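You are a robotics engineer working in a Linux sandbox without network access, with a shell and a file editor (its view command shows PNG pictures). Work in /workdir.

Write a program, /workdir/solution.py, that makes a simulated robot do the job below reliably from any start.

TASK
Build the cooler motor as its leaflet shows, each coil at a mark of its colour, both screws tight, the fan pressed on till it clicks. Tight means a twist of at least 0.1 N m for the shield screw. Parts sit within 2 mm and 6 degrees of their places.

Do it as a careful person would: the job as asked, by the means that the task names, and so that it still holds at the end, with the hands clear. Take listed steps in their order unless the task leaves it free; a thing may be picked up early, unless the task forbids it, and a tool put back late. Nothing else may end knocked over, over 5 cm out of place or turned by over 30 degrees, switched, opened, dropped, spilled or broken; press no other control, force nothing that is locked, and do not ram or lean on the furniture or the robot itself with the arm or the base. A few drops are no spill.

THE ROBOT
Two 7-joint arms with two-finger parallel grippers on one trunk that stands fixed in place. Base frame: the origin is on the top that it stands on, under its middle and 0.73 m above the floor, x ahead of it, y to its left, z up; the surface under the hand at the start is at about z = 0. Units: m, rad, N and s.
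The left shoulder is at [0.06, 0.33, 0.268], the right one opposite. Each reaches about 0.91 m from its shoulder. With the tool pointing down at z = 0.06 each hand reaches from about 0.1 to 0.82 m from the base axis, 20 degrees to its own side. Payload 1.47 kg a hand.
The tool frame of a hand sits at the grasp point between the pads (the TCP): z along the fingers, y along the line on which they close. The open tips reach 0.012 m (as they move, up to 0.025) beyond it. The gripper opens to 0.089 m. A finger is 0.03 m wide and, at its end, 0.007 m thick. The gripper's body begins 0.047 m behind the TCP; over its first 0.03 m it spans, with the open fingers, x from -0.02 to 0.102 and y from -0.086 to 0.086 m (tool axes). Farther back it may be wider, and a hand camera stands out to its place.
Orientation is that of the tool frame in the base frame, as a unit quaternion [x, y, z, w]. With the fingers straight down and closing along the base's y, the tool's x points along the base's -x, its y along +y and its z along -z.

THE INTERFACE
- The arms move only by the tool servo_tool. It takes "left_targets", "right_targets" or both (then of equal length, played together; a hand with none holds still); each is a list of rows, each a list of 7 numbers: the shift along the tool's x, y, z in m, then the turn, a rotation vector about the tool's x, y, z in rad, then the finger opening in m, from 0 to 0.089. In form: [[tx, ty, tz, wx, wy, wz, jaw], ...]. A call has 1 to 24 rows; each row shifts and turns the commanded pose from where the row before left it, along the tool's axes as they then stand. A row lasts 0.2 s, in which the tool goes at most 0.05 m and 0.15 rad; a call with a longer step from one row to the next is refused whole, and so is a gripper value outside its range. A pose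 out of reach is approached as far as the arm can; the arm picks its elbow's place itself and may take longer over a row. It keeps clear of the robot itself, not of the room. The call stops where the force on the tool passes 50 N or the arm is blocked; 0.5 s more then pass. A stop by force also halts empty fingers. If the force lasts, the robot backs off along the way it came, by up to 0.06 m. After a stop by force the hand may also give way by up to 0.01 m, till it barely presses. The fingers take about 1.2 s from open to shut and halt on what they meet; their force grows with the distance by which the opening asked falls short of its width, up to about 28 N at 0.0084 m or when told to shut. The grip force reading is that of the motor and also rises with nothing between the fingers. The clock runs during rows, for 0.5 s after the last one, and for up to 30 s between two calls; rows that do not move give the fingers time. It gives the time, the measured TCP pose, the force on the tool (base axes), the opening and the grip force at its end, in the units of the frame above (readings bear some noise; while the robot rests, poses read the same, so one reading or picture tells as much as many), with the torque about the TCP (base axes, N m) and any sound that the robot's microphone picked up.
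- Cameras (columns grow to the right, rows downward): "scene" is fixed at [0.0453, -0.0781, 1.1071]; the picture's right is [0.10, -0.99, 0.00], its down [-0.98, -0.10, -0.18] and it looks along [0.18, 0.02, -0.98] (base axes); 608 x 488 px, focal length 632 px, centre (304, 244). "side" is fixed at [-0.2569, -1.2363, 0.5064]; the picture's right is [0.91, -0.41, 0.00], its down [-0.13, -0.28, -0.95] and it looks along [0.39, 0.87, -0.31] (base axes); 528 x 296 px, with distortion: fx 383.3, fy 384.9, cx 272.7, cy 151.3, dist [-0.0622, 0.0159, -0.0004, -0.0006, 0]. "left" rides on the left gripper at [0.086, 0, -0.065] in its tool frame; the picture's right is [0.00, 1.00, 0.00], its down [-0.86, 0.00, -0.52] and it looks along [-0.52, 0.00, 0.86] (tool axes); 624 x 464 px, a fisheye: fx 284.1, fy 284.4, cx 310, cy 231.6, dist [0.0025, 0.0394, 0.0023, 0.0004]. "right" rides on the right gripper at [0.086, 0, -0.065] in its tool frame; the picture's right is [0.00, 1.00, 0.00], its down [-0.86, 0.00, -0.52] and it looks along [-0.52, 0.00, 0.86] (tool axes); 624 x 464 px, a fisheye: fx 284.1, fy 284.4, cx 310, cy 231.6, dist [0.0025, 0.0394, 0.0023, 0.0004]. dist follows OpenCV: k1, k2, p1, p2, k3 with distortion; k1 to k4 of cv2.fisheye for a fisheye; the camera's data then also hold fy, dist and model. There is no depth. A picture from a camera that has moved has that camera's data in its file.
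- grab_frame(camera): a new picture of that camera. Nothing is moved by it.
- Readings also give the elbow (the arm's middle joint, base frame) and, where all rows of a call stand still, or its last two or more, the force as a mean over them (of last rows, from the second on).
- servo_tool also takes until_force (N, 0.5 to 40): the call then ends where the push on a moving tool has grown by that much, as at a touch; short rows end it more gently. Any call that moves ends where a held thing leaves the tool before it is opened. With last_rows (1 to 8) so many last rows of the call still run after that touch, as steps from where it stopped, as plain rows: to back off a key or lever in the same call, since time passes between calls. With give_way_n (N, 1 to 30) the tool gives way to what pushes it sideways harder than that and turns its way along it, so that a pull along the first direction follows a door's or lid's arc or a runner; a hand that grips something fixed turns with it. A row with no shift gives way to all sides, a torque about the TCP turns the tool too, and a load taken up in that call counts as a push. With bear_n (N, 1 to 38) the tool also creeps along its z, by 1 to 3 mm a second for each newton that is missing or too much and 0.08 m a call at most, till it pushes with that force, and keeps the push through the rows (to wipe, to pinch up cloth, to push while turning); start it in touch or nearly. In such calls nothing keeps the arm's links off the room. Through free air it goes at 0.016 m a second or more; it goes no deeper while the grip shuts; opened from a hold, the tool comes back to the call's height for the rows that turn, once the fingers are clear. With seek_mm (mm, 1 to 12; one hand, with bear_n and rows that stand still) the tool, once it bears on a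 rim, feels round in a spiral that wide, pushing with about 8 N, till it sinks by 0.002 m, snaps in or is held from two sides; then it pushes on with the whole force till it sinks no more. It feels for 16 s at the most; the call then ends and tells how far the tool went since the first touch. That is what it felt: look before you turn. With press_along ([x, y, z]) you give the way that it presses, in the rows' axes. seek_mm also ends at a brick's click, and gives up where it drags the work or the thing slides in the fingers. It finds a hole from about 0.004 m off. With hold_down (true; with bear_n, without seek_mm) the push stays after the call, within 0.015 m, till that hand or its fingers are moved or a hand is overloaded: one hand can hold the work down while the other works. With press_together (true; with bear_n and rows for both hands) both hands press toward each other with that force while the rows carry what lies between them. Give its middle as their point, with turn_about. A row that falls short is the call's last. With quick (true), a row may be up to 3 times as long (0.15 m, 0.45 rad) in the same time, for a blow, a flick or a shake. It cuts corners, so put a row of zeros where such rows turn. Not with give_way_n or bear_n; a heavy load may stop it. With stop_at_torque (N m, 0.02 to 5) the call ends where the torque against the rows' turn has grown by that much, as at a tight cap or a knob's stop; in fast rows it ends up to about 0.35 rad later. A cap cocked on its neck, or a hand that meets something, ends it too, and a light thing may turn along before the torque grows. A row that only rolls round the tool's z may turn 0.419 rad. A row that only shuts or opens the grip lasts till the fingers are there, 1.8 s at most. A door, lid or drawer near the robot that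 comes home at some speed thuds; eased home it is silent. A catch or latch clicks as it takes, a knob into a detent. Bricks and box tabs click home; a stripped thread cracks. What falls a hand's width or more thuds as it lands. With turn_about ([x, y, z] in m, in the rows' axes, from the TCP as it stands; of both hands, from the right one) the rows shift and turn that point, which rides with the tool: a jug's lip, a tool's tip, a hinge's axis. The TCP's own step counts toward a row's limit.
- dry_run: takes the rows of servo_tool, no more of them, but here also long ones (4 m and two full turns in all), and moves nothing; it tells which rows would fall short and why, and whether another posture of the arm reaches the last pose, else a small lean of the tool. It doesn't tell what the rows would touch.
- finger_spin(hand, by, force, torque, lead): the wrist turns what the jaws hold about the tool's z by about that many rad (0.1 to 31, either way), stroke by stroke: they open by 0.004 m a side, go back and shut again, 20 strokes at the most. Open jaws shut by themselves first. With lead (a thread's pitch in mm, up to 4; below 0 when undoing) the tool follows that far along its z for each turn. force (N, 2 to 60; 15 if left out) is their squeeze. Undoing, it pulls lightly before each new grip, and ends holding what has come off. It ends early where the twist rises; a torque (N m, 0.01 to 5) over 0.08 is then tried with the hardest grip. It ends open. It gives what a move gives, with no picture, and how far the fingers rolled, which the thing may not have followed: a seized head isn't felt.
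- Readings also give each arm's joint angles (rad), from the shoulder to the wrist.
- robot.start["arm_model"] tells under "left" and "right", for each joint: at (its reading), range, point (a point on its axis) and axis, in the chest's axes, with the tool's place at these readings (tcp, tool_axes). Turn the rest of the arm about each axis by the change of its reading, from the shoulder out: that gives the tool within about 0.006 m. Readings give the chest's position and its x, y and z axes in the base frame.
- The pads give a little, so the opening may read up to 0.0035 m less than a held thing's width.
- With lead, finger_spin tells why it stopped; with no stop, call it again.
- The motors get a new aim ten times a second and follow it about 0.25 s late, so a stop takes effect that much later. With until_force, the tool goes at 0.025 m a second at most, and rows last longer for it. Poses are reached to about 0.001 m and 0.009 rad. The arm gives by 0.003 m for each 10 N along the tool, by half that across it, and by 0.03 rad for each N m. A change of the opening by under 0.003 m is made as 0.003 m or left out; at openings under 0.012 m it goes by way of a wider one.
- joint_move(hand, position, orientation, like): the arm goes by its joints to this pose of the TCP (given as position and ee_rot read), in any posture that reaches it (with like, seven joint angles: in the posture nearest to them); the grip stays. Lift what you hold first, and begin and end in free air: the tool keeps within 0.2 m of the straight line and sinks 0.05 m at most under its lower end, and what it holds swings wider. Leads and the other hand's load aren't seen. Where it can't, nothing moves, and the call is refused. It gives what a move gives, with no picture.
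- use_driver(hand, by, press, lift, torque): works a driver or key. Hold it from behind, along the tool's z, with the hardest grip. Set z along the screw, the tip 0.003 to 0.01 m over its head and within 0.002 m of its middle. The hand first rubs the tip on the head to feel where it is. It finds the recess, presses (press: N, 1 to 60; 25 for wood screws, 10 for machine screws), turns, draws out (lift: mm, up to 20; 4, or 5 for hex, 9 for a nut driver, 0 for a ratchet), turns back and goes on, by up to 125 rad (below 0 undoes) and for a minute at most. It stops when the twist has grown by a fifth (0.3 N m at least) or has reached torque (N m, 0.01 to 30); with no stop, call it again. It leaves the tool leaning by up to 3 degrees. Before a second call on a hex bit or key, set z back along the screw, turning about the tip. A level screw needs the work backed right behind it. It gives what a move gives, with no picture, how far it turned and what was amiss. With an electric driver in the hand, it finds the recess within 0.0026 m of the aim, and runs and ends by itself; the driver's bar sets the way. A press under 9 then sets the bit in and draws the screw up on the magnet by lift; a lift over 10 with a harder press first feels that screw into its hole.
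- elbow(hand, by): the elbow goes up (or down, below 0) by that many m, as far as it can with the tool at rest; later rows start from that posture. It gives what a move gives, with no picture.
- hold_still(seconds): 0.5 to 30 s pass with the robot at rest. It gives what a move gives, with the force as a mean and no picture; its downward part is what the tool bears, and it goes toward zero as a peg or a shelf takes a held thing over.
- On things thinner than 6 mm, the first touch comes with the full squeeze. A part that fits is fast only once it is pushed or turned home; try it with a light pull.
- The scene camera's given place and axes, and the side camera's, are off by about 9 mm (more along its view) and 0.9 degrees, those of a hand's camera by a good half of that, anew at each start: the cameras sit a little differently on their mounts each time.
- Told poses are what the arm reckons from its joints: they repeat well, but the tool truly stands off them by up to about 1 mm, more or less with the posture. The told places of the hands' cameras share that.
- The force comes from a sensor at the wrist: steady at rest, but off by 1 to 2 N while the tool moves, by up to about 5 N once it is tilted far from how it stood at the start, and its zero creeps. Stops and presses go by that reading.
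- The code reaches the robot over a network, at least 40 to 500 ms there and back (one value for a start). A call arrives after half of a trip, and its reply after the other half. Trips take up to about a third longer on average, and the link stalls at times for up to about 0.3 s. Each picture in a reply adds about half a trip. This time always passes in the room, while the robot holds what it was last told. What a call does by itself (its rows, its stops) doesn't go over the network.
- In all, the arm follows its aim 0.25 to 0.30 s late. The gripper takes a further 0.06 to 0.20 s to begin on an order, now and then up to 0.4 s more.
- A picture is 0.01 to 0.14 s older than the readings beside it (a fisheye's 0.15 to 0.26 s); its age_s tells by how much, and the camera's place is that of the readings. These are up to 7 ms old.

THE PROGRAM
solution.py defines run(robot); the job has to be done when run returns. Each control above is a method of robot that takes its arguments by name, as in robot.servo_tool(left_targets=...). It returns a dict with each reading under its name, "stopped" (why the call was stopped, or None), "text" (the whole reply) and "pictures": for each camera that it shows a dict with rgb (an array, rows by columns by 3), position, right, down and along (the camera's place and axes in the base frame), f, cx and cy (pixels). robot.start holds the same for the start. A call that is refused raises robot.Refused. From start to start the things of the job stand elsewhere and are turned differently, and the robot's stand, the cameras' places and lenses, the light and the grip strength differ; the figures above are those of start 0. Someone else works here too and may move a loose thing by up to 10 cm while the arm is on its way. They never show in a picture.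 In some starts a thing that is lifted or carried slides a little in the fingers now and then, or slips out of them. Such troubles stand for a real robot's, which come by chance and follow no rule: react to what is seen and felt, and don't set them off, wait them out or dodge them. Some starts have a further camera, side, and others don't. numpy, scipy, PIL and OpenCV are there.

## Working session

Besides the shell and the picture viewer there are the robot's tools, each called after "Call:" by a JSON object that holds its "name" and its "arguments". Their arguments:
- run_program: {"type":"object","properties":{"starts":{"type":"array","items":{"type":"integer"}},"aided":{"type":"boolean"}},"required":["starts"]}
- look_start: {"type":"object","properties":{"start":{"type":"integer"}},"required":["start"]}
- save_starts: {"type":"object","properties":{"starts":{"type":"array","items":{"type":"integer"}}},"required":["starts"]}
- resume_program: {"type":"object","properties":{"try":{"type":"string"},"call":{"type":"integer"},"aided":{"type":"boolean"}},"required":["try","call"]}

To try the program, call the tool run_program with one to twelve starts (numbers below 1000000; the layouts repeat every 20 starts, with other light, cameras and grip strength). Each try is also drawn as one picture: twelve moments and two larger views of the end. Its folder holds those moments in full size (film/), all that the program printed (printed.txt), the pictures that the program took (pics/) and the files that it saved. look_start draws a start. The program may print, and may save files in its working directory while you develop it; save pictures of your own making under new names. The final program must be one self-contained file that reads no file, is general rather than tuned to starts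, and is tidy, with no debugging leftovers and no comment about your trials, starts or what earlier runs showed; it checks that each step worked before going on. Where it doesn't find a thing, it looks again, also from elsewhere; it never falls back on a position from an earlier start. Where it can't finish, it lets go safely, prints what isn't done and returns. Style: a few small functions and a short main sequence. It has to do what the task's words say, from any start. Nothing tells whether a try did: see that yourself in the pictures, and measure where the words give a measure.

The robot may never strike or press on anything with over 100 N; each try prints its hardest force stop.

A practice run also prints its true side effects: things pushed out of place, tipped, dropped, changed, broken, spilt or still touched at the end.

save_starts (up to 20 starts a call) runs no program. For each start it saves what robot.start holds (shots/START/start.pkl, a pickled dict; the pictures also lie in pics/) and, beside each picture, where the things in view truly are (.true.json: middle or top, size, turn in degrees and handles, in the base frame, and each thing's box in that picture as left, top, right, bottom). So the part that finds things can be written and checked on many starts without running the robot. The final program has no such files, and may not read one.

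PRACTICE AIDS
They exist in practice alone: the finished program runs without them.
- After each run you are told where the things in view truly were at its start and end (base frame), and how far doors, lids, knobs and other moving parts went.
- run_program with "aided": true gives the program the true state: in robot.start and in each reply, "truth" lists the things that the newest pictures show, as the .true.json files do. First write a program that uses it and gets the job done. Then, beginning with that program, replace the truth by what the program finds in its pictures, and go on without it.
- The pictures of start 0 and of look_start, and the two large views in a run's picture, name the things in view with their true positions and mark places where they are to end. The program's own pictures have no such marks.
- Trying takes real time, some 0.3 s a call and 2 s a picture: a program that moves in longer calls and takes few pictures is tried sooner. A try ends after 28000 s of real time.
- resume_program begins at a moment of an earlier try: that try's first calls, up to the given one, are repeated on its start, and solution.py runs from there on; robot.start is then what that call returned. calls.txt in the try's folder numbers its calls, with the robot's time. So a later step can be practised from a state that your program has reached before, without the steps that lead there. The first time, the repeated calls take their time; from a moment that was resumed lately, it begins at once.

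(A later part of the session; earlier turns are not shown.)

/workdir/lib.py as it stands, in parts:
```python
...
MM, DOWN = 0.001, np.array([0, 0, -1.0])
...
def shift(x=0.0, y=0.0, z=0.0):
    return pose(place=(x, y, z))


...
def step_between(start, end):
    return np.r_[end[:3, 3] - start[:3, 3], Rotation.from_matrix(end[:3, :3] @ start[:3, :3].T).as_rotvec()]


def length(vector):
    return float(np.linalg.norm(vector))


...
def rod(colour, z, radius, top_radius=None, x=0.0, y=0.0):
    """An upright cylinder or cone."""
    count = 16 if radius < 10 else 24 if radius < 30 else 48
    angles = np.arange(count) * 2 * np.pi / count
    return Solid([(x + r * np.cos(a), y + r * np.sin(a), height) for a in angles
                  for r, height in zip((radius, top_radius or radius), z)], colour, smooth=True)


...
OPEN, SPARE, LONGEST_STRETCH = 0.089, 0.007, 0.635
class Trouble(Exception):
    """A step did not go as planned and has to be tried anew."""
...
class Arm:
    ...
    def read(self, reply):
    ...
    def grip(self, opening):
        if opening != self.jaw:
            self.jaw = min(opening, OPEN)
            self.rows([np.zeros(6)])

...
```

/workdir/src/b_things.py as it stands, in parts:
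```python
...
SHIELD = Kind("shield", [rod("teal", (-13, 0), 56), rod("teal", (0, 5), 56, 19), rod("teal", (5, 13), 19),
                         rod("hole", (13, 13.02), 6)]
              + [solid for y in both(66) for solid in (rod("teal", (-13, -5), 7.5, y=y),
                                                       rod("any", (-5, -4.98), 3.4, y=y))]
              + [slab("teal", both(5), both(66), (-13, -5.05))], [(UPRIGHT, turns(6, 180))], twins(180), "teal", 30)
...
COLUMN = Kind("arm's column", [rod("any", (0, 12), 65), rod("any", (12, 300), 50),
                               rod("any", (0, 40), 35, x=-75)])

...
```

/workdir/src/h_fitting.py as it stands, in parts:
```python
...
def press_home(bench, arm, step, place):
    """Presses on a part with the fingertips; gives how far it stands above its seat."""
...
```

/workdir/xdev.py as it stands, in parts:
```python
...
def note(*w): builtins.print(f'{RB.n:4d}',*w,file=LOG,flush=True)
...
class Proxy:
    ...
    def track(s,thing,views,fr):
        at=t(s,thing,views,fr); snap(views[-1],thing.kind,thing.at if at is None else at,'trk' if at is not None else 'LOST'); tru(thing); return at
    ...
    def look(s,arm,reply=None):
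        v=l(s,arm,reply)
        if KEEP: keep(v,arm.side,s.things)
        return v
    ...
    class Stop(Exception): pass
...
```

```bash
cd /workdir; cat src/f_moves.py src/g_handling.py
```

```text
# ---------------------------------------------------------------- getting about

SAFE_HEIGHT = 0.12


def raised(tool, outline, height=SAFE_HEIGHT):
    """The pose, lifted till the outline is that high."""
    return shift(z=max(height - (outline @ tool[2, :3]).min() - tool[2, 3], 0)) @ tool


def forearm_is_free(bench, arm, postures):
    pivots = arm.chain(np.array(postures))[1]
    line = np.linspace(pivots[:, 3], pivots[:, 4], 10).reshape(-1, 3)
    return all(clearance(thing.kind.solids, thing.at, line, 0.06) > 0.055 for thing in bench.of(LEAFLET) + bench.stands[:1])


def best_tool(bench, arm, tools, outline, hand, but=None, extra=0.0):
    """(cost, index) of the handiest of these poses that the arm reaches from above, with room for the points `hand`."""
    tools = np.array(tools)
    lowest = (hand @ tools[:, 2, :3].T).min(0) + tools[:, 2, 3]
    usable = np.flatnonzero((tools[:, 2, 2] < -0.5) & (np.abs(tools[:, 2, 1]) < 0.24) & (lowest > -0.0015))
    best = np.inf, None
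    if not len(usable):
        return best
    angles, costs = arm.postures([*tools[usable], *(raised(tool, outline) for tool in tools[usable])])
    low, high = np.split(angles, 2)
    costs = costs.reshape(2, -1).sum(0) + (extra + 10 * np.abs(tools[:, 2, 1]))[usable]
    costs[np.abs(low - high).max(1) > 1.5] = np.inf
    for row in np.argsort(costs):
        if costs[row] >= best[0]:
            break
        room = bench.room(tools[usable[row]], hand, but)
        if room > 0.0003 and forearm_is_free(bench, arm, [low[row], high[row]]):
            best = min(best, (costs[row] + 0.004 / (room + 0.001), usable[row]))
    return best


def way_is_free(bench, arm, stops):
    """Whether the hand keeps clear of all things as the joints go evenly through these postures."""
    outline = arm.outline()[::3]
    postures = np.concatenate([np.linspace(a, b, 14)[1:-1] for a, b in zip(stops, stops[1:])])
    return forearm_is_free(bench, arm, postures) and all(
        carried(tool, outline)[:, 2].min() > 0.05 and bench.room(tool, outline, arm.held) > 0.012
        for tool in arm.chain(postures)[0])


def lift(arm, height=SAFE_HEIGHT):
    way = raised(arm.aim, arm.outline(), height)[2, 3] - arm.aim[2, 3]
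    if way > 0.003:
        arm.rise(way)


def swing(bench, arm, tool):
    """Lifts the hand and takes it to a pose in free air, if need be by a higher way nearer to its base."""
    lift(arm)
    for share, height in ((None, 0), (1, 0.17), (0.85, 0.22), (0.7, 0.3), (1.2, 0.3)):
        tools = [tool]
        if share:
            middle = arm.chain((arm.angles + arm.postures(tools)[0]) / 2)[0][0]
            middle[:2, 3] = arm.base[:2] + share * (middle[:2, 3] - arm.base[:2])
            tools.insert(0, raised(middle, arm.outline(), height))
        angles, costs = arm.postures(tools)
        if np.isfinite(costs).all() and way_is_free(bench, arm, [arm.angles, *angles]) and all(map(arm.jump, tools, angles)):
            return
    raise Trouble(f"the {arm.side} arm finds no way")


def park(bench, arm):
    """Takes the hand high up and out to its own side."""
    if not arm.parked:
        y = min(1.7 * arm.base[1], bench.area[1][1] + 0.05)
        swing(bench, arm, tool_down((0.32 if abs(y) < 0.5 else 0.24, y, 0.42), np.sign(y) * 30))
        arm.parked = True


def travel(bench, arm, tool):
    park(bench, bench.other(arm))
    swing(bench, arm, tool)


def look_over(bench, arm, tool, place):
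    """Takes the hand above a pose, its camera as nearly over the place as may be; gives the view."""
    outline = arm.outline()
    high = raised(tool, outline, max(SAFE_HEIGHT, place[2] + 0.05))
    aside = (place - (high @ arm.mount)[:3, 3]) * (1, 1, 0)
    tools = [shift(*aside * share) @ high for share in (0, 0.3, 0.6, 1)]
    angles, costs = arm.postures(tools)
    fit = np.isfinite(costs) & (np.abs(angles - angles[0]).max(1) < 1)
    travel(bench, arm, [high, *(tool for tool, good in zip(tools, fit) if good and bench.room(tool, outline, arm.held) > 0.015)][-1])
    return bench.look(arm)


def come_down(arm, tool):
    """Goes level to above the pose and warily down to it."""
    arm.slide(shift(z=max(arm.aim[2, 3] - tool[2, 3], 0)) @ tool)
    arm.slide(tool, force=5)


def viewpoints(arm, place, distance, pitches):
    """Tool poses from which the camera looks at the place."""
    ahead = carried(arm.mount, (0, 0, distance))
    tools = [tool_down((0, 0, 0), angle, pitch) for pitch in pitches for angle in turns(30)]
    return [shift(*(place - carried(tool, ahead))) @ tool for tool in tools]


def look_at(bench, places, distance):
    """Views of these places, each by the arm that gets there best."""
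    hand, rounds, views = gripper_skin(round(OPEN / MM)), [], []
    for place in places:
        options = []
        for arm in bench.arms:
            if not arm.held:
                tools = [raised(tool, hand) for tool in viewpoints(arm, place, distance, (22, 5, 40))]
                cost, index = best_tool(bench, arm, tools, hand, hand, extra=np.repeat((0, 1, 1), 12))
                options.append((cost + 0.3 * arm.parked + length(place - arm.base), arm, tools[index or 0]))
        rounds.append(min(options, key=lambda option: option[0]))
    for cost, arm, tool in sorted(rounds, key=lambda option: (option[1].parked, option[1].side)):
        if np.isfinite(cost):
            arm.grip(OPEN)
            try:
                travel(bench, arm, tool)
            except Trouble:
                continue
            views.append(bench.look(arm))
    return views


def grid(area, spacing):
    """Places that cover the area, row after row."""
    xs, ys = (low + (high - low) * (np.arange(count) + 0.5) / count
              for low, high in area for count in [round((high - low) / spacing)])
    return [np.array([x, y, 0.0]) for row, y in enumerate(ys) for x in xs[::-1 if row % 2 else 1]]


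def calibrate(bench, arm):
    """Finds how the hand's camera truly sits, from the housing's marks seen from several sides."""
    housing, hand = bench.part(HOUSING), arm.outline()
    marks = [(turn("z", angle) @ shift(MARK_RADIUS, 0, 0.0212))[:3, 3] for angle in turns(45)]
    tools = [tool @ shift(y=aside) for distance in (0.2, 0.27) for aside in (0, 0.04, -0.04)
             for tool in viewpoints(arm, housing.place, distance, (0, 20, 35))]
    angles, costs = arm.postures(tools)
    usable = [index for index in np.flatnonzero(costs < costs.min() + 1.5)
              if carried(tools[index], hand)[:, 2].min() > 0.11 and bench.room(tools[index], hand[::4]) > 0.025]
    traits = np.array([[*carried(inverse(tools[index]), housing.place) / 0.1, *tools[index][:2, 1]] for index in usable])
    chosen = [0]
    for _ in range(5):
        chosen.append(np.linalg.norm(traits[:, None] - traits[chosen], axis=2).min(1).argmax())
    views, seen = [], []
    for index in sorted((usable[number] for number in chosen), key=lambda index: angles[index, 6]):
        travel(bench, arm, tools[index])
        view = bench.look(arm)
        at = best_poses(HOUSING, [housing.at @ turn("z", angle) for angle in range(-12, 13, 4)], [view], 0.03)[0]
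        for _ in range(2):
            at = refine(HOUSING, at, [view], (8, 8, 10, 1, 1, 4))[0]
        views.append(view)
        seen.append(view.project(carried(at, marks)))

    def errors(guess):
        arm.offset[:] = guess[:6]
        at = nudged(housing.at, np.r_[guess[6:8], 0, 0, 0, guess[8]])
        return np.r_[np.ravel([view.project(carried(at, marks)) for view in views]) - np.ravel(seen), 30 * guess[:6]]

    fit = least_squares(errors, np.zeros(9), loss="soft_l1", f_scale=0.5, x_scale=0.01)
    misfit = np.median(np.abs(errors(fit.x)))
    note("calibrated", arm.side, fit.x.round(4), round(misfit, 2), np.abs(errors(fit.x)[:-6]).reshape(len(views), -1).mean(1).round(2))
    housing.at = nudged(housing.at, np.r_[fit.x[6:8], 0, 0, 0, fit.x[8]])
    if misfit > 1:
        raise Trouble(f"the {arm.side} camera's pictures disagree")
    return views


def persist(action, bench, *arguments, tries=3):
    """Repeats an action that runs into trouble, each time from a safe height."""
    for left in reversed(range(tries)):
        try:
            for arm in bench.arms:
                lift(arm)
            return action(bench, *arguments)
        except Trouble as trouble:
            print(f"{trouble}; trying again" if left else trouble)
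            if not left:
                raise


def read_marks(bench, views):
    """Notes which of the housing's marks are red and which yellow."""
    for angle in turns(45):
        mark = (bench.motor @ turn("z", angle) @ shift(MARK_RADIUS, 0, MARK_HEIGHT))[None, None, :3, 3]
        kind = max(bench.marks, key=lambda kind: sum(picked(view.votes(kind.key), view.pixels(mark)) for view in views))
        bench.marks[kind].append(angle)


def survey(bench):
    """Finds the housing, measures the cameras on it and looks over the bench around it."""
    views = [bench.look(arm, bench.robot.start) for arm in bench.arms]
    bench.search((LEAFLET, HOUSING), views, bench.area)
    if not bench.of(HOUSING):
        bench.search((LEAFLET, HOUSING), look_at(bench, grid(((0.2, 0.5), bench.area[1]), 0.3), 0.35), bench.area)
    if not bench.of(HOUSING):
        raise Trouble("the housing is not to be seen")
    housing = bench.of(HOUSING)[0]
    housing.fitted = True
    bench.area = (-0.02, housing.place[0] + 0.3), (housing.place[1] - 0.56, housing.place[1] + 0.56)
    close = [view for arm in bench.arms for view in persist(calibrate, bench, arm)]
    read_marks(bench, close)
    views = look_at(bench, grid(bench.area, 0.23), 0.28)
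    rough, bench.things = bench.of(LEAFLET), [housing]
    bench.search([LEAFLET], views, square(housing.place, 0.45))
    bench.things += [] if bench.of(LEAFLET) else rough
    bench.search(KINDS, close + views, bench.area)


def find(bench, kind):
    """The loose things of a kind. Looks for what has gone from its place, in ever wider rounds."""
    for gone in [thing for thing in bench.things if not thing.score]:
        bench.things.remove(gone)
        known, middle = len(bench.things), gone.place * (1, 1, 0)
        for reach, spacing in ((0.1, 0.1), (0.22, 0.15)):
            if len(bench.things) == known:
                views = look_at(bench, grid(square(middle, reach), spacing), 0.24)
                bench.search([gone.kind], views, square(middle, reach + 0.08), on_top=True)
        for thing in bench.things[known:]:
            thing.tried = gone.tried
    for spacing, distance in ((0.23, 0.3), (0.16, 0.22)):
        if all(thing.fitted for thing in bench.of(kind)):
            bench.search(KINDS, look_at(bench, grid(bench.area, spacing), distance), bench.area, on_top=spacing < 0.2)
    loose = [thing for thing in bench.of(kind) if not thing.fitted]
    if not loose:
        raise Trouble(f"no {kind.name} is to be seen")
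    return loose


# ---------------------------------------------------------------- taking things and laying them down

@dataclass(eq=False)
class Hold:
    tool: np.ndarray  # in the thing's frame
    width: float
    cost: float


def holds(height, width, depth, headings=(0,), leans=(0,), offsets=(0,), cost=0.0, frame=UPRIGHT):
    """Ways to pinch a thing at a height on its axis; that point lies `depth` behind the fingertips and
    one of the `offsets` beside the pads' middle (mm, degrees)."""
    return [Hold(frame @ shift(z=height * MM) @ turn("z", angle) @ turn("x", 180) @ turn("y", lean)
                 @ shift(offset * MM, 0, depth * MM - finger_reach(width * MM)), width * MM,
                 cost + min(abs(lean), 45) / 18 + abs(offset) / 14) for angle, lean, offset in product(headings, leans, offsets)]


def corner_holds(height, width, headings=(0,)):
    """Holds by the lower corner of leaning fingers, or by the edge of upright ones."""
    return [hold for side in (1, -1)
            for hold in holds(height, width, 2.5, headings, side * np.array((0, 12, 24, 35, 46)), [side * 11], 0.5)]


ANY_LEAN, ANY_OFFSET = (-90, -65, -45, -33, -20, 0, 20, 33, 45, 65, 90), (0, -11, 11)
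COIL_HOLDS = holds(16.5, 16.8, 3.4, (90, 270), frame=shift(x=-0.0011))
HOLDS = {  # these serve to fit the thing
    WASHER: holds(0, 26, 3.5) + corner_holds(0, 26) + holds(0, 26, 1.2, cost=2),
    BEARING: holds(2, 26, 3.5) + corner_holds(2.5, 26),
    RED_COIL: COIL_HOLDS, YELLOW_COIL: COIL_HOLDS,
    ROTOR: holds(13, 10, 6, leans=range(-45, 46, 15)) + holds(36, 8, 3, leans=both(45), cost=2),
    SPACER: holds(0, 16, 3.5) + corner_holds(1.5, 16),
    SHIELD: holds(10, 38, 3, turns(20, 180)) + corner_holds(11.5, 38, turns(60, 180)),
    SCREW: holds(10, 11, 3.3, leans=[-31], offsets=[11.3]),
    SLINGER: holds(0, 26, 2) + corner_holds(2, 26),
    FAN: holds(6, 24, 5, (0, 30)) + corner_holds(6, 24),
    DRIVER: holds(-14, 27.5, 10, leans=[90])}
COIL_SHIFTS = holds(3, 26, 6, (90, 270), ANY_LEAN) + holds(3, 26, 6, (0, 180), ANY_LEAN, cost=1)
SHIFTING_HOLDS = {  # these serve only to move it to a better spot
    RED_COIL: COIL_SHIFTS, YELLOW_COIL: COIL_SHIFTS,
    SCREW: (holds(10, 11, 4, leans=both(81), offsets=ANY_OFFSET)
            + holds(10, 11, 3, leans=(-111, -51, 51, 111), offsets=both(11), cost=0.5)
            + holds(-4, 6, 2.5, leans=(-135, -81, 81, 135), offsets=both(9), cost=1.5)
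            + holds(0, 24, 2, (0, 180), offsets=ANY_OFFSET, cost=3, frame=turn("x", 90))),
    DRIVER: holds(-14, 27.5, 10, leans=[-90]) + holds(-14, 27.5, 4, leans=(-115, -65, 65, 115), cost=2)}


def handiest(bench, arm, thing, poses, hold):
    """(cost, pose): the one of these poses of the thing, or of their twins, at which the arm best has that hold."""
    hand = gripper_skin(round((hold.width + SPARE) / MM))
    poses = [at @ twin for at in poses for twin in thing.kind.twins]
    tools = [at @ hold.tool for at in poses]
    again = [sum(np.abs(tool - tried).max() < 0.3 for tried in thing.tried) for tool in tools]
    outline = np.r_[hand, carried(inverse(hold.tool), thing.kind.corners)]
    cost, index = best_tool(bench, arm, tools, outline, hand, thing, extra=0.7 * np.array(again))
    return cost, poses[index or 0]


def best_move(bench, thing, start, goals, choice):
    """(arm, hold, the twin of `start` to which the hold refers) for taking the thing to one of its goals,
    which are listed by arm; None if none of the holds in `choice` will do."""
    least, move = np.inf, None
    for hold, arm in product(sorted(choice, key=lambda hold: hold.cost), goals):
        if hold.cost + 0.3 < least:
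            cost, twin = handiest(bench, arm, thing, [start], hold)
            cost += hold.cost + 0.2 * arm.parked
            if cost < least:
                cost += handiest(bench, arm, thing, goals[arm], hold)[0]
            if cost < least:
                least, move = cost, (arm, hold, twin)
    note("move", thing.kind.name, round(least, 1), move and (move[0].side, round(move[1].cost, 1)))
    return move


def where_to(bench, arm, poses):
    """The handiest of these poses for the held thing; None if the arm has it at none of them."""
    cost, at = handiest(bench, arm, arm.held, poses, Hold(inverse(arm.grasp), arm.gap + 0.001, 0))
    return at if np.isfinite(cost) else None


def track_held(arm, view, freedom=(0.6, 0.6, 2, 1.5, 3, 1.5), kind=None):
    """Corrects the held thing's pose in the tool: it may have slid or swung between the pads."""
    bare = View(view.picture, view.tool, arm.gap, arm.offset)
    at = refine(kind or arm.held.kind, view.tool @ arm.grasp, [bare], freedom, axes=view.tool[:3, :3])[0]
    note("held", arm.held.kind.name, (step_between(arm.grasp, inverse(view.tool) @ at) * (1e3, 1e3, 1e3, 57, 57, 57)).round(1))
    arm.held.at, arm.grasp = at, inverse(view.tool) @ at


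def close_on(arm, thing, hold):
    arm.grip(0)
    note("gap", round(arm.gap * 1e3, 1), hold.width * 1e3)
    if not hold.width - 0.0045 < arm.gap < hold.width + 0.002:
        arm.grip(max(arm.gap, hold.width) + SPARE)
        raise Trouble(f"the fingers did not close on the {thing.kind.name} as they should")
    arm.held, arm.grasp = thing, inverse(hold.tool)
    arm.grasp[[0, 2], 3] = carried(inverse(arm.tool), thing.place)[[0, 2]]


def pick(bench, thing, arm, hold, twin):
    thing.at = twin
    arm.grip(hold.width + SPARE)
    views = [look_over(bench, arm, thing.at @ hold.tool, thing.place)]
    bench.confirm(thing, views)
    come_down(arm, raised(thing.at @ hold.tool, arm.outline(), thing.top + 0.02))
    bench.confirm(thing, views + [bench.look(arm)])
    tool = thing.at @ hold.tool
    thing.tried += (tool,)
    if bench.room(tool, arm.outline(), thing) < 0:
        raise Trouble(f"there is no room for the fingers at the {thing.kind.name}")
    arm.slide(raised(tool, arm.outline(), thing.top + 0.008), force=4)
    if arm.feel(tool) > 0.0025:
        raise Trouble(f"the fingers met something at the {thing.kind.name}")
    close_on(arm, thing, hold)
    lift(arm)


def lay_down(bench, arm, at):
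    """Sets the held thing on the bench in that pose."""
    thing = arm.held
    travel(bench, arm, raised(at @ inverse(arm.grasp), arm.outline()))
    track_held(arm, bench.look(arm))
    tool = at @ inverse(arm.grasp)
    arm.slide(raised(tool, arm.outline(), 0.06))
    arm.feel(shift(z=0.012) @ tool, pace=0.004)
    arm.feel(shift(z=-0.006) @ tool)
    if thing.kind.foot(thing.at) > 0.008:
        bench.stands.append(Thing(thing.kind, at, 1))
        raise Trouble(f"something is in the way of the {thing.kind.name}")
    arm.release()
    thing.at, thing.tried = at, ()
    lift(arm)


def free_poses(bench, thing, stances):
    """Spot by spot, the poses in which the thing would rest with room all round; first where both arms reach."""
    points = skin(thing.kind.solids, 0.015)
    for spot in sorted(grid(((0.15, 0.51), (-0.36, 0.36)), 0.06), key=lambda spot: length(spot - (0.33, 0, 0))):
        choices = [thing.kind.poses(spot, 0, stance) for stance in stances]
        poses = [at for choice in choices for at in choice[::len(choice) // 13 + 1] if bench.room(at, points, thing) > 0.028]
        if poses:
            yield poses


def set_aside(bench, arm):
    for poses in free_poses(bench, arm.held, range(len(arm.held.kind.stances))):
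        at = where_to(bench, arm, poses)
        if at is not None:
            return lay_down(bench, arm, at)
    raise Trouble(f"there is no spot for the {arm.held.kind.name}")


def shift_over(bench, thing, goals):
    """Moves a thing to a free spot, if possible so that one more move takes it to a goal."""
    kind = thing.kind
    for stances, foresee in (([0], True), (range(len(kind.stances)), False)):
        for poses in islice(free_poses(bench, thing, stances), 0, 12, 3):
            poses = [at for at in poses if not foresee or best_move(bench, thing, at, goals, HOLDS[kind])]
            move = poses and best_move(bench, thing, thing.at, dict.fromkeys(bench.arms, poses),
                                       HOLDS[kind] + SHIFTING_HOLDS.get(kind, []))
            if move:
                pick(bench, thing, *move)
                at = where_to(bench, move[0], poses)
                return set_aside(bench, move[0]) if at is None else lay_down(bench, move[0], at)
    thing.score = 0.0
    raise Trouble(f"neither hand gets at the {kind.name}")


def fetch(bench, kind, goals):
    """Takes a thing of that kind so that it can be brought to one of the goals; gives the arm that has it."""
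    thing = max(find(bench, kind), key=lambda thing: thing.score - 0.1 * len(thing.tried))
    for _ in range(3):
        move = best_move(bench, thing, thing.at, goals, HOLDS[kind])
        if move:
            pick(bench, thing, *move)
            return move[0]
        shift_over(bench, thing, goals)
    raise Trouble(f"the {kind.name} cannot be taken the right way")


def holder(bench):
    return next((arm for arm in bench.arms if arm.held), None)
```

```bash
cd /workdir; cat src/h_fitting.py src/i_driving.py src/z_main.py xdev.py dev.py mk.sh build.sh
```

```text
# ---------------------------------------------------------------- fitting the parts

@dataclass
class Step:
    """A part's place in the motor (mm): the height of its middle, the height at which fingertips `gap` apart rest on
    it, how far above its seat it is let go, and how hard it is pressed home (N)."""
    kind: Kind
    height: float
    felt: float
    gap: float = 0
    drop: float = 0.5
    force: float = 4

    def seats(self, bench):
        """The part's free seats, in the motor's frame."""
        radius, angles = ((COIL_RADIUS, bench.marks[self.kind]) if self.kind in bench.marks else
                          (LUG_RADIUS, (90, 270)) if self.kind is SCREW else (0, [0]))
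        seats = [turn("z", angle) @ shift(radius, 0, self.height * MM) for angle in angles]
        fitted = [thing.place for thing in bench.of(self.kind) if thing.fitted]
        return [seat for seat in seats if all(length((bench.motor @ seat)[:3, 3] - place) > 0.01 for place in fitted)]


def motor_top(bench):
    return max(thing.top for thing in bench.things if thing.fitted)


def lower_in(arm, tool, force):
    """Lowers the held part till the tool is there, feeling round for the way where it catches; True if it got there."""
    for _ in range(3):
        arm.feel(shift(z=tool[2, 3] - 0.003 - arm.aim[2, 3]) @ arm.aim, force)
        note("left", round((arm.tool - tool)[2, 3] * 1e3, 1), ((arm.tool - tool)[:2, 3] * 1e3).round(1))
        if arm.tool[2, 3] < tool[2, 3] + 0.0015:
            break
        reply = arm.bear(DOWN, 6, seek_mm=3)
        note("seek", reply["stopped"], ((arm.tool - tool)[:3, 3] * 1e3).round(1))
    return arm.tool[2, 3] < tool[2, 3] + 0.003


def insert(bench, arm, step, seat):
    """Brings the held part over its seat, lowers it in and lets go."""
    def tool():
        return shift(z=step.drop * MM) @ bench.motor @ seat @ inverse(arm.grasp)

    views = [look_over(bench, arm, tool(), bench.lead.place)]
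    for gap in (0.012, 0.004):
        bench.track_motor(views)
        track_held(arm, views[-1])
        come_down(arm, raised(tool(), arm.outline(), motor_top(bench) + gap))
        views += [bench.look(arm)] if len(views) < 2 else []
    arm.held.tried += (tool(),)
    if not lower_in(arm, tool(), 3):
        lift(arm)
        name = arm.held.kind.name
        set_aside(bench, arm)
        raise Trouble(f"the {name} would not go in")
    arm.release()


def press_home(bench, arm, step, place):
    """Presses on a part with the fingertips; gives how far it stands above its seat."""
    tool = tool_down((*place[:2], step.felt * MM + finger_reach(step.gap * MM)), heading(arm.aim[:3, 0]))
    clear = max(motor_top(bench), step.felt * MM) + 0.015
    lift(arm, clear)
    arm.slide(raised(tool, arm.outline(), clear))
    arm.grip(step.gap * MM)
    arm.feel(shift(z=0.012) @ tool, pace=0.004)
    for force in (3, max(step.force, 8)):
        arm.feel(shift(z=-0.004 - 0.0004 * force) @ tool, force, pace=0.0015)
        proud = arm.tool[2, 3] - tool[2, 3]
        note("proud", round(proud * 1e3, 1))
        if proud < 0.001 and force >= step.force - 1:
            break
    lift(arm, clear + 0.01)
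    return proud


def fit(bench, step):
    """Fits one part and checks by touch and by sight that it sits."""
    def goals():
        return [shift(z=step.drop * MM) @ bench.motor @ seat for seat in step.seats(bench)]

    arm = holder(bench) or fetch(bench, step.kind, dict.fromkeys(bench.arms, goals()))
    thing, goal = arm.held, where_to(bench, arm, goals())
    if goal is None:
        set_aside(bench, arm)
        raise Trouble(f"the {step.kind.name} has to be taken another way")
    seat = inverse(bench.motor) @ shift(z=-step.drop * MM) @ goal
    insert(bench, arm, step, seat)
    thing.at = bench.motor @ seat
    proud = press_home(bench, arm, step, thing.place)
    arm.grip(0.05)
    at = bench.track(thing, [bench.look(arm)], (1.5, 1.5, 0.1, 0.01, 0.01, 3))
    if at is None or abs(proud) > 0.0015 or apart(at, thing.at) > 0.003:
        thing.score = 0.0
        raise Trouble(f"the {step.kind.name} does not sit right")
    thing.fitted = True
    if step.kind is SHIELD:
        thing.at = at


# ---------------------------------------------------------------- the screwdriver

SIDE_HOLD, END_HOLD = HOLDS[DRIVER][0], holds(-60, 32, 13, leans=(180,))[0]
TIP, TIGHT_HEAD = np.array([0, 0, 0.102]), 0.054


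def meeting(arm):
    """The driver's pose for passing it between this arm, which has it from the side, and the other."""
    side = np.sign(arm.base[1])
    return tool_down((0.33, side * 0.11, 0.22), side * 90, -45) @ inverse(SIDE_HOLD.tool)


def from_behind(arm):
    """Whether the arm holds the driver along its fingers."""
    return arm.grasp[2, 2] > 0.7


def hand_over(bench, giver):
    """Passes the driver to the other hand, which takes it from the side if the giver has it from behind, and back."""
    taker, thing, back = bench.other(giver), giver.held, from_behind(giver)
    at = meeting(taker if back else giver)
    behind = max((at @ twin @ END_HOLD.tool for twin in DRIVER.twins), key=lambda tool: tool[0, 0])
    given, taken = (behind, at @ SIDE_HOLD.tool)[::1 if back else -1]
    hold = SIDE_HOLD if back else END_HOLD
    travel(bench, giver, given)
    track_held(giver, bench.look(giver), (3, 3, 3, 3, 3, 0.01) if back else (2, 0.3, 2, 1, 4, 1))
    giver.slide(DRIVER.nearest_twin(at, thing.at) @ inverse(giver.grasp))
    taker.grip(hold.width + 0.025)
    swing(bench, taker, taken @ shift(z=-0.1))
    try:
        giver.rows([np.zeros(6)])
        taker.slide(taken, force=5)
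        thing.at = taken @ inverse(hold.tool)
        close_on(taker, thing, hold)
    except Trouble:
        taker.slide(taken @ shift(z=-0.1))
        raise
    giver.held = None
    giver.grip(0.06)
    giver.slide(giver.aim @ shift(z=-0.1))
    return taker


def tip_over(bench, arm, place, tip):
    """(cost, pose) of the handiest upright tool pose that has the point `tip` of the tool at that place."""
    hand = gripper_skin(32)
    tools = [tool_down(place, angle) @ shift(*-tip) for angle in turns(20)]
    cost, index = best_tool(bench, arm, tools, np.r_[hand, [tip]], hand, arm.held)
    return cost, tools[index or 0]


def take_driver(bench):
    """Gets the driver into a hand that reaches both screws, held from behind; gives that arm."""
    arm = holder(bench)
    if arm and from_behind(arm):
        return arm
    tip = carried(inverse(END_HOLD.tool), TIP)
    costs = {arm: max(tip_over(bench, arm, screw.place, tip)[0] for screw in bench.of(SCREW)) for arm in bench.arms}
    goals = {giver: [meeting(giver)] for giver in bench.arms if costs[bench.other(giver)] < min(costs.values()) + 1.5}
    if not goals:
        raise Trouble("neither hand reaches the screws with the driver")
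    if arm and (arm not in goals or where_to(bench, arm, goals[arm]) is None):
        set_aside(bench, arm)
    return hand_over(bench, holder(bench) or fetch(bench, DRIVER, goals))


def tip_of(arm, tool):
    return carried(tool @ arm.grasp, TIP)


def gauge(bench, arm, screw):
    """Measures the driver in the hand: its length by touching the bench near the screw, its tip by sight."""
    spots = sorted(grid(square(screw.place, 0.16), 0.04), key=lambda spot: length(spot - screw.place))
    for spot in (spot for spot in spots if bench.room(shift(*spot), level_shifts(0.01, 3), arm.held) > 0.025):
        cost, tool = tip_over(bench, arm, spot, tip_of(arm, np.eye(4)))
        if cost < 4:
            break
    travel(bench, arm, raised(tool, arm.outline()))
    come_down(arm, shift(z=0.025) @ tool)
    if arm.feel(shift(z=-0.02) @ tool) < 0.002:
        raise Trouble("the driver's tip did not meet the bench")
    note("driver longer by", round(tip_of(arm, arm.tool)[2] * 1e3, 1))
    arm.grasp = shift(z=tip_of(arm, arm.tool)[2]) @ arm.grasp
    arm.rise(0.03)
    view = bench.look(arm)
    for kind, freedom in ((DRIVER, 3), (DRIVER, 3), (BIT, 0.3)):
        track_held(arm, view, (1.5, 1.5, 0.01, freedom, freedom, 0.01), kind)


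def aim(bench, arm, screw):
    """Sets the driver's tip just over the screw's head; gives the height at which it touched the head."""
    gauge(bench, arm, screw)
    tool = tip_over(bench, arm, screw.place, tip_of(arm, np.eye(4)))[1]
    views = [look_over(bench, arm, tool, bench.lead.place)]
    bench.track_motor(views)
    come_down(arm, shift(z=0.035) @ tool)
    views.append(bench.look(arm))
    bench.track_motor(views)
    for height in (0.02, 0.016):
        arm.slide(shift(*screw.place + (0, 0, height) - tip_of(arm, views[-1].tool)) @ arm.aim, force=3)
        views.append(bench.look(arm))
    if arm.feel(shift(*screw.place - tip_of(arm, views[-1].tool)) @ arm.aim) < 0.001:
        raise Trouble("the driver missed the screw")
    touched = tip_of(arm, arm.tool)[2]
    note("touched", (tip_of(arm, arm.tool) * 1e3).round(1), (screw.place * 1e3).round(1))
    arm.rise(0.007)
    return touched


def tighten(bench, screw):
    """Drives a screw till the twist has grown, and checks that its head is down."""
    arm = take_driver(bench)
    aim(bench, arm, screw)
    for _ in range(8):
        stop = arm.read(bench.robot.use_driver(hand=arm.side, by=100, press=10, lift=4, torque=0.2))["stopped"]
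        arm.aim = arm.tool
        note("driven", stop)
        if stop:
            break
    if "twist has grown" not in (stop or ""):
        raise Trouble(f"the screw is not tight yet ({stop})")
    if aim(bench, arm, screw) > TIGHT_HEAD + 0.001:
        raise Trouble("the screw's head is not down")


def return_driver(bench, home):
    """Lays the driver back where it lay."""
    poses = [shift(*aside) @ nudged(home, np.array([0, 0, 0, 0, 0, angle]))
             for aside in level_shifts(0.012, 2) for angle in (-0.15, 0, 0.15)]
    arm = holder(bench)
    if arm and from_behind(arm):
        arm = hand_over(bench, arm)
    if arm and where_to(bench, arm, poses) is None:
        set_aside(bench, arm)
    arm = holder(bench) or fetch(bench, DRIVER, dict.fromkeys(bench.arms, poses))
    at = where_to(bench, arm, poses)
    if at is None:
        raise Trouble("the driver has to be taken another way")
    lay_down(bench, arm, at)


# ---------------------------------------------------------------- the job

BEFORE_SCREWING = [Step(WASHER, 6, 10, drop=9.5), Step(BEARING, 11, 15, drop=1.2),
                   *[Step(kind, 30, 50, drop=7.5) for kind in (RED_COIL, YELLOW_COIL) for _ in range(4)],
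                   Step(ROTOR, 49.2, 91.5), Step(SPACER, 48.5, 53, gap=13), Step(BEARING, 57, 61, gap=14),
                   Step(SHIELD, 55, 68, gap=18), Step(SCREW, 48, 60, drop=1.5), Step(SCREW, 48, 60, drop=1.5)]
AFTER_SCREWING = [Step(SLINGER, 71, 74, gap=14), Step(FAN, 86, 96, force=40)]


def screw_down(bench):
    home = persist(find, bench, DRIVER)[0].at
    for screw in bench.of(SCREW):
        persist(tighten, bench, screw, tries=8)
    persist(return_driver, bench, home, tries=6)


def clear_away(bench):
    """Lays down what is still held and takes both hands out of the way."""
    for arm in bench.arms:
        if arm.held:
            set_aside(bench, arm)
    for arm in bench.arms:
        park(bench, arm)


def run(robot):
    bench = Bench(robot)
    jobs = ([("finding the parts", survey, 1, ())] + [(step.kind.name, fit, 8, [step]) for step in BEFORE_SCREWING]
            + [("tightening the screws", screw_down, 1, ())] + [(step.kind.name, fit, 8, [step]) for step in AFTER_SCREWING])
    with suppress(Trouble):
        while jobs:
            name, action, tries, arguments = jobs[0]
            note("=====", name)
            persist(action, bench, *arguments, tries=tries)
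            jobs.pop(0)
    with suppress(Trouble):
        persist(clear_away, bench)
    print("Not done: " + ", ".join(job[0] for job in jobs) if jobs else "The motor is built.")


# ---- development harness
import pickle, time, os, copy, traceback, builtins
np.set_printoptions(precision=4,suppress=True,linewidth=200)
LOG=open('log.txt','w'); SN=[]; RB=None
def note(*w): builtins.print(f'{RB.n:4d}',*w,file=LOG,flush=True)
def print(*w): note('!!',*w); builtins.print(RB.n,*w)
class Proxy:
    def __init__(s,robot): s.r=robot; s.start=robot.start; s.Refused=robot.Refused; s.n=0; s.truth=robot.start.get('truth'); s.t=0
    def __getattr__(s,name):
        f=getattr(s.r,name)
        def g(**k):
            s.n+=1
            try: r=f(**k)
            except s.Refused as e: note('REFUSED',name,str(e)[:150]); raise
            s.truth=r.get('truth',s.truth); s.t=r.get('t',s.t)
            x=[l[:150] for l in r['text'].split('\n') if l and not l.startswith(('t:','left_','right_','chest','truth','picture'))]
            if x and name!='grab_frame':
                h='left' if 'left_targets' in k or k.get('hand')=='left' else 'right'
                note('   .',name,h[0],x,np.round(r[h+'_ft_force'],1))
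            return r
        return g
def snap(view,kind,at,tag,n=160):
    p=Patch(view,at[:3,3],1.25*kind.radius+0.006,n); im=np.clip(255*(np.maximum(p.rgb,0)/255)**(1/1.4),0,255).astype(np.uint8)
    f=kind.regions[p.draw(kind.solids,at)[1]]; e=(f!=np.roll(f,1,0))|(f!=np.roll(f,1,1)); im[e]=(im[e]*0.55+np.array([0,255,0])*0.45)
    im[~p.free]=im[~p.free]*0.75+np.array([0,0,50]); im=np.ascontiguousarray(im[::-1,::-1]); cv2.putText(im,f'{RB.n} {tag}',(2,11),0,0.4,(255,255,0),1); SN.append(im)
KN={'washer':WASHER,'bearing':BEARING,'red pole':RED_COIL,'yellow pole':YELLOW_COIL,'rotor spacer':SPACER,'cage rotor':ROTOR,'motor shield':SHIELD,'shield screw':SCREW,'slinger':SLINGER,'fan':FAN,'screwdriver':DRIVER,'frame':HOUSING}
def tru(thing):
    c=[t for t in RB.truth or [] if next((k for n,k in KN.items() if n in t['name']),None) is thing.kind]
    if c:
        t=min(c,key=lambda t:length(thing.place-t['centre'])); note('      true-est',((t['centre']-thing.place)*1e3).round(1),'yaw',t['yaw'],round(heading(thing.at[:3,0])),'tilt',t['tilt'])
VIEWS=[]
def keep(view,tag,things=()):
    pic=dict(view.picture); VIEWS.append((RB.n,tag,pic,view.tool,view.offset.copy(),np.packbits(view.free>0),[(t.kind.name,t.at.copy(),t.score,t.fitted) for t in things]))
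def wrap():
    global track_held
    c,t,h,l=Bench.confirm,Bench.track,track_held,Bench.look
    def confirm(s,thing,views):
        try: c(s,thing,views)
        finally: snap(views[-1],thing.kind,thing.at,'conf'); tru(thing)
    def track(s,thing,views,fr):
        at=t(s,thing,views,fr); snap(views[-1],thing.kind,thing.at if at is None else at,'trk' if at is not None else 'LOST'); tru(thing); return at
    def held(arm,view,*a,**k):
        h(arm,view,*a,**k); snap(View(view.picture,view.tool,arm.gap,arm.offset),arm.held.kind,arm.held.at,'held'); tru(arm.held)
    def look(s,arm,reply=None):
        v=l(s,arm,reply)
        if KEEP: keep(v,arm.side,s.things)
        return v
    Bench.confirm,Bench.track,track_held,Bench.look=confirm,track,held,look
def save_state(B,jobs_done):
    st=dict(n=RB.n,done=jobs_done,things=[(t.kind.name,t.at,t.score,t.fitted,t.tried) for t in B.things],area=B.area,marks={k.name:v for k,v in B.marks.items()},
      arms=[{k:v for k,v in a.__dict__.items() if k not in('robot','held')} for a in B.arms],held=[a.held and B.things.index(a.held) for a in B.arms])
    STATES.append(copy.deepcopy(st))
def load_state(B,st):
    K={k.name:k for k in KINDS}; B.things=[Thing(K[n],*r) for n,*r in st['things']]; B.area=st['area']; B.marks={K[n]:v for n,v in st['marks'].items()}
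    for a,d,h in zip(B.arms,st['arms'],st['held']): a.__dict__.update(d); a.held=None if h is None else B.things[h]
    RB.n=st['n']
STATES=[]; RESUME=None; STOP=99; KEEP=True
real_run=run
def run(robot):
    global RB,persist,Bench
    RB=Proxy(robot); wrap(); p=persist; t0=time.time(); count=[0]; st=None
    if RESUME:
        d,k=RESUME; st=next(s for s in pickle.load(open(f'/workdir/runs/{d}/states.pkl','rb')) if s['done']==k)
        RB.start=pickle.load(open(f"/workdir/shots/{int(d.split('start')[1])%40}/start.pkl",'rb'))
    class Stop(Exception): pass
    def top(action,bench,*a,**k):
        if action in (survey,fit,screw_down):
            i=count[0]; count[0]+=1
            if st and i<st['done']: return
            if st and i==st['done']: load_state(bench,st)
            save_state(bench,i); note('===== job',i,'t',RB.t,'real',round(time.time()-t0))
            if i>=STOP: raise Stop
        r=p(action,bench,*a,**k)
        if action is survey:
            for t in bench.things: note(t.kind.name,t.place,round(heading(t.at[:3,0])),round(t.at[2,2],2),round(t.score,2))
            note(bench.marks.values())
        return r
    persist=top
    try: real_run(RB)
    except Stop: pass
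    except Exception: builtins.print(traceback.format_exc()[-1500:])
    finally:
        pickle.dump(STATES,open('states.pkl','wb'))
        for v in VIEWS: v[2]['rgb']=cv2.imencode('.jpg',v[2]['rgb'],[1,97,cv2.IMWRITE_JPEG_SAMPLING_FACTOR,cv2.IMWRITE_JPEG_SAMPLING_FACTOR_444])[1]
        pickle.dump(VIEWS,open('views.pkl','wb'))
        for k in range(0,len(SN),63):
            part=SN[k:k+63]; part+=[np.zeros_like(SN[0])]*(-len(part)%9)
            cv2.imwrite(f'snap{k//63}.jpg',np.vstack([np.hstack(part[i:i+9]) for i in range(0,len(part),9)])[...,::-1])
        builtins.print('calls',RB.n,'t',RB.t,'real',round(time.time()-t0))
from lib import *
import pickle, time
from mont import mont
np.set_printoptions(precision=4,suppress=True,linewidth=170)
MOUNT=pose(Rotation.from_euler('zxy',[90,0,-31.1],degrees=True).as_matrix(),(0.086,0,-0.0645))
D2={'l':np.array([-.0012,-.0023,.0079,-.0034,.0035,.0039]),'r':np.array([-.0025,-.0034,-.0027,-.007,-.0047,.009])}
def load(f,d):
    pic=pickle.load(open(f if f.endswith('.pkl') else f+'.pkl','rb'))
    return View(pic,told_pose(pic)@inverse(MOUNT),pic['gap'],d)
def overlay(v,kind,at,n=300,pad=1.15,lines=True,gain=1.4,extra=()):
    p=Patch(v,at[:3,3],pad*kind.radius+0.003,n); im=np.clip(255*(np.maximum(p.rgb,0)/255)**(1/gain),0,255).astype(np.uint8)
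    if lines:
      for k,a in ((kind,at),*extra):
        f=k.regions[p.draw(k.solids,a)[1]]; e=(f!=np.roll(f,1,0))|(f!=np.roll(f,1,1)); im[e]=(im[e]*0.4+np.array([0,255,0])*0.6)
      im[~p.free]=im[~p.free]//2+np.array([0,0,70],np.uint8)
    return np.ascontiguousarray(im[::-1,::-1])
def txt(im,s,y=12):
    cv2.putText(im,s,(2,y),0,0.42,(255,255,0),1); return im
KN={'washer':WASHER,'bearing':BEARING,'red pole':RED_COIL,'yellow pole':YELLOW_COIL,'rotor spacer':SPACER,'cage rotor':ROTOR,'motor shield':SHIELD,'shield screw':SCREW,'slinger':SLINGER,'fan':FAN,'screwdriver':DRIVER,'frame':HOUSING,'leaflet':LEAFLET}
def kind_of(t):
    return next((k for n,k in KN.items() if n in t['name']),None)
def true_pose(t):
    k=kind_of(t); y=t['yaw']
    if k in (SHIELD,HOUSING,LEAFLET): y+=90
    at=shift(*t['centre'])@turn('z',y)
    if k is DRIVER: at=at@k.stances[0][0]
    return at
def dataset(d):
    data,truth,model=pickle.load(open(f'runs/{d}/data.pkl','rb')); return data,truth
def views_of(data,off):
    return [View(pic,told_pose(pic)@inverse(MOUNT),gap,off[side]) for tag,side,pic,tool,gap,tr in data]
class Fake:
    def __init__(s,n): s.start=pickle.load(open(f'/workdir/shots/{n%40}/start.pkl','rb'))
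def survey_of(d):
    n=int(d.split('start')[1]); B=Bench(Fake(n)); data,off,things=pickle.load(open(f'runs/{d}/survey.pkl','rb')); vs=[]
    for side,pic,tool,q,q2,gap in data:
        A=B.arms[side=='right']; O=B.other(A); A.angles,O.angles=q,q2; O.tool=O.chain(q2[None])[0][0]
        vs.append(View(pic,tool,gap,off[side],A.links(False)+O.links(True))); vs[-1].side=side
    return B,vs,things
def masked(v):
    im=v.rgb.astype(np.uint8).copy(); im[v.free==0]=im[v.free==0]//2+np.array([0,0,90],np.uint8); return im
import json,glob
def all_truth(n):
    out=[]
    for m in (n%20,n%20+20):
      for f in glob.glob(f'/workdir/shots/{m}/pics/*.true.json'):
        t=json.load(open(f)); t=t if isinstance(t,list) else t['things']
        for x in t:
            if kind_of(x) and not any(o['name']==x['name'] and length(np.subtract(o['centre'],x['centre']))<.006 for o in out): out.append(x)
    return out
KK={k.name:k for k in KINDS}
def run_views(d,pick=lambda n:True):
    out=[]
    for n,side,pic,tool,off,free,things in pickle.load(open(f'/workdir/runs/{d}/views.pkl','rb')):
        if not pick(n): continue
        pic=dict(pic,rgb=cv2.imdecode(pic['rgb'],1)); v=View(pic,tool,0.089,off); v.free=np.unpackbits(free).reshape(v.free.shape); v.n,v.side=n,side
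        v.things=[Thing(KK[k],*r) for k,*r in things]; out.append(v)
    return out
def run_bench(d,job):
    st=next(s for s in pickle.load(open(f'/workdir/runs/{d}/states.pkl','rb')) if s['done']==job)
    B=Bench(Fake(int(d.split('start')[1]))); B.things=[Thing(KK[n],*r) for n,*r in st['things']]; B.area=st['area']; B.marks={KK[n]:v for n,v in st['marks'].items()}
    for a,x,h in zip(B.arms,st['arms'],st['held']): a.__dict__.update(x); a.held=None if h is None else B.things[h]
    return B
#!/bin/sh
# mk.sh ["python settings"]  -> development solution.py
cd /workdir; ./build.sh; cat lib.py xdev.py > solution.py; echo "$1" >> solution.py; python -m pyflakes solution.py 2>/dev/null | grep -v redefinition; python -c "import ast;ast.parse(open('solution.py').read())"
#!/bin/sh
cd /workdir; cat src/[a-z]_*.py > lib.py
```

```bash
cd /workdir; python - <<'E'
import re
p='src/h_fitting.py'; s=open(p).read()
old=s[s.index("    proud = press_home(bench, arm, step, thing.place)"):]
new='''    proud = press_home(bench, arm, step, thing.place)
    if abs(proud) > 0.0015:
        thing.at = shift(z=proud) @ thing.at
        raise Trouble(f"the {step.kind.name} stands {proud / MM:.1f} mm off its seat")
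    if step.kind is SHIELD:
        arm.grip(0.05)
        at = bench.track(thing, [bench.look(arm)], (1.5, 1.5, 0.1, 0.01, 0.01, 3))
        if at is None or length(step_between(thing.at, at)[3:]) > 0.03:
            raise Trouble("the shield's lugs are not over the screw holes")
        thing.at = at
    thing.fitted = True
'''
s=s.replace(old,new).replace('checks by touch and by sight that it sits','checks by touch that it sits')
open(p,'w').write(s)
p='src/g_handling.py'; s=open(p).read()
s=s.replace('''    thing.at = twin
    arm.grip(hold.width + SPARE)''','''    thing.at = twin
    thing.tried += (twin @ hold.tool,)
    arm.grip(hold.width + SPARE)''').replace('''    thing.tried += (tool,)
    if bench.room''','''    if bench.room''')
open(p,'w').write(s)
p='src/b_things.py'; s=open(p).read()
s=s.replace('''rod("any", (0, 40), 35, x=-75)])''','''rod("any", (0, 40), 35, x=-75), rod("any", (200, 620), 75, 130)])''')
open(p,'w').write(s)
p='xdev.py'; s=open(p).read()
s=s.replace('''            except s.Refused as e: note('REFUSED',name,str(e)[:150]); raise''','''            except s.Refused as e: s.n-=1; note('REFUSED',name,k.get('hand'),np.round(k.get('position',0),3),np.round(k.get('orientation',0),2),np.round(k.get('like',0),2),str(e)[:150]); raise''')
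s=s.replace("if l and not l.startswith(('t:','left_','right_','chest','truth','picture'))]","if l and not l.startswith(('t:','left_','right_','chest','truth','picture')) and 'joints allow' not in l]")
s=s.replace("def print(*w): note('!!',*w); builtins.print(RB.n,*w)","""class Stop(Exception): pass
TROUBLES=[]; MAXT=14
def print(*w):
    note('!!',*w); builtins.print(RB.n,*w); TROUBLES.append(w)
    if len(TROUBLES)>=MAXT or 'to be seen' in w[0]: raise Stop""").replace("    class Stop(Exception): pass\n","")
open(p,'w').write(s)
E
grep -n "REFUSED" -B2 -A1 runs/021_start0/log.txt | head -40; cat t19.py; cat t25.py | head -30
```

```text
11-  31 calibrated right [ 0.0019  0.     -0.0002  0.0021  0.0163  0.0013 -0.0002 -0.0001 -0.0041] 0.18 [0.37 0.13 0.24 0.22 0.2  0.19]
12-  32    . servo_tool r ["right joints allow a turn about the tool's z of: [0.175, -6.283]"] [ 0.3 -0.3 -0.1]
13:  53 REFUSED joint_move it found no way there; nothing moved
14:  55 REFUSED joint_move it found no way there; nothing moved
15:  57 REFUSED joint_move it found no way there; nothing moved
16:  58 REFUSED joint_move it found no way there; nothing moved
17:  62 REFUSED joint_move it found no way there; nothing moved
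18:  64 REFUSED joint_move it found no way there; nothing moved
19:  66 REFUSED joint_move it found no way there; nothing moved
20:  68 REFUSED joint_move it found no way there; nothing moved
21-  70 leaflet 6 [(0.638, -0.089, 0.55)]
--
100- 107 washer 8 [(0.311, -0.097, 0.04)]
101- 125 washer 11 []
102: 128 REFUSED joint_move it found no way there; nothing moved
103: 130 REFUSED joint_move it found no way there; nothing moved
104- 155 washer 1 []
105: 200 REFUSED joint_move it found no way there; nothing moved
106: 204 REFUSED joint_move it found no way there; nothing moved
107- 212 washer 11 []
108- 212 !! no washer is to be seen; trying again
109: 216 REFUSED joint_move it found no way there; nothing moved
110: 218 REFUSED joint_move it found no way there; nothing moved
111- 243 washer 1 []
112: 288 REFUSED joint_move it found no way there; nothing moved
113: 292 REFUSED joint_move it found no way there; nothing moved
114- 300 washer 11 []
115- 300 !! no washer is to be seen; trying again
116: 304 REFUSED joint_move it found no way there; nothing moved
117: 306 REFUSED joint_move it found no way there; nothing moved
118- 331 washer 1 []
119: 376 REFUSED joint_move it found no way there; nothing moved
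120: 380 REFUSED joint_move it found no way there; nothing moved
121- 388 washer 11 []
122- 388 !! no washer is to be seen; trying again
123: 392 REFUSED joint_move it found no way there; nothing moved
124: 394 REFUSED joint_move it found no way there; nothing moved
125- 419 washer 1 []
126: 464 REFUSED joint_move it found no way there; nothing moved
127: 468 REFUSED joint_move it found no way there; nothing moved
from dev import *
import sys,lib
for d in sys.argv[1:]:
    B,vs,th=survey_of(d); H=th[0][1][:3,3]; B.things=[Thing(HOUSING,th[0][1],1,True)]; T=[]
    truth=all_truth(int(d.split('start')[1])); log=[]; lib.note=lambda *a: log.append(a)
    area=((-0.02,H[0]+.3),(H[1]-.56,H[1]+.56))
    for k in KINDS:
        t0=time.time(); B.search([k],vs[2:] if k is not LEAFLET else vs[14:],area if k is not LEAFLET else ((.45,.8),area[1])); T.append(time.time()-t0)
    print(d,np.round(T,1),round(sum(T)))
    for name,n,found in log:
        ok=lambda f: any(kind_of(t).name==name and length(np.array(t['centre'][:2])-f[:2])<.008 for t in truth)
        print('  ',name,n,' '.join(f'{f[2]}' if ok(f) else f'[{f[0]},{f[1]}:{f[2]}]' for f in found))
    for t in truth:
        k=kind_of(t); c=np.array(t['centre']); b=min(B.of(k),key=lambda x:length(x.place-c),default=None)
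        if b is None or length(b.place-c)>.003 or ('coil' in k.name and abs((heading(b.at[:3,0])-t['yaw']+180)%360-180)>6): print('  BAD',k.name,c,t['yaw'],t['tilt'],b and (b.place,round(heading(b.at[:3,0])),b.at[2,2].round(2)))
from dev import *
import lib; lib.DEBUG=True
d='021_start0'; B=run_bench(d,1); vs=run_views(d,lambda n:n<=97)
for v in vs: v.offset=B.arms[v.side=='right'].offset
v=vs[-1]; at=shift(.355,-.0893,.007); px=v.pixels(carried(at,[[(.0105*np.cos(a),.0105*np.sin(a),0) for a in np.arange(12)*.52],[(.02*np.cos(a),.02*np.sin(a),0.003) for a in np.arange(12)*.52]]))
print(picked(v.tint,px).mean(1),picked(v.tint,px).std(1),v.wood)
sv=[v for v in vs if 31<v.n<=70]; ims=[]
L=B.of(LEAFLET)[0]; R=B.of(RAIL)[0]; B.things=B.things[:1]
for T,views in ((L,sv),(R,sv)):
    t=B.locate(T.kind,views,T.place,.05)
    for v in best_views(views,T.place,T.kind.radius,3): ims.append(txt(overlay(v,T.kind,t.at,420,1.1),f'{v.n} {likeness(T.kind,t.at,[v]):.2f} d{length(v.eye-T.place):.2f}'))
mont(ims,'v/a.jpg',3)
```

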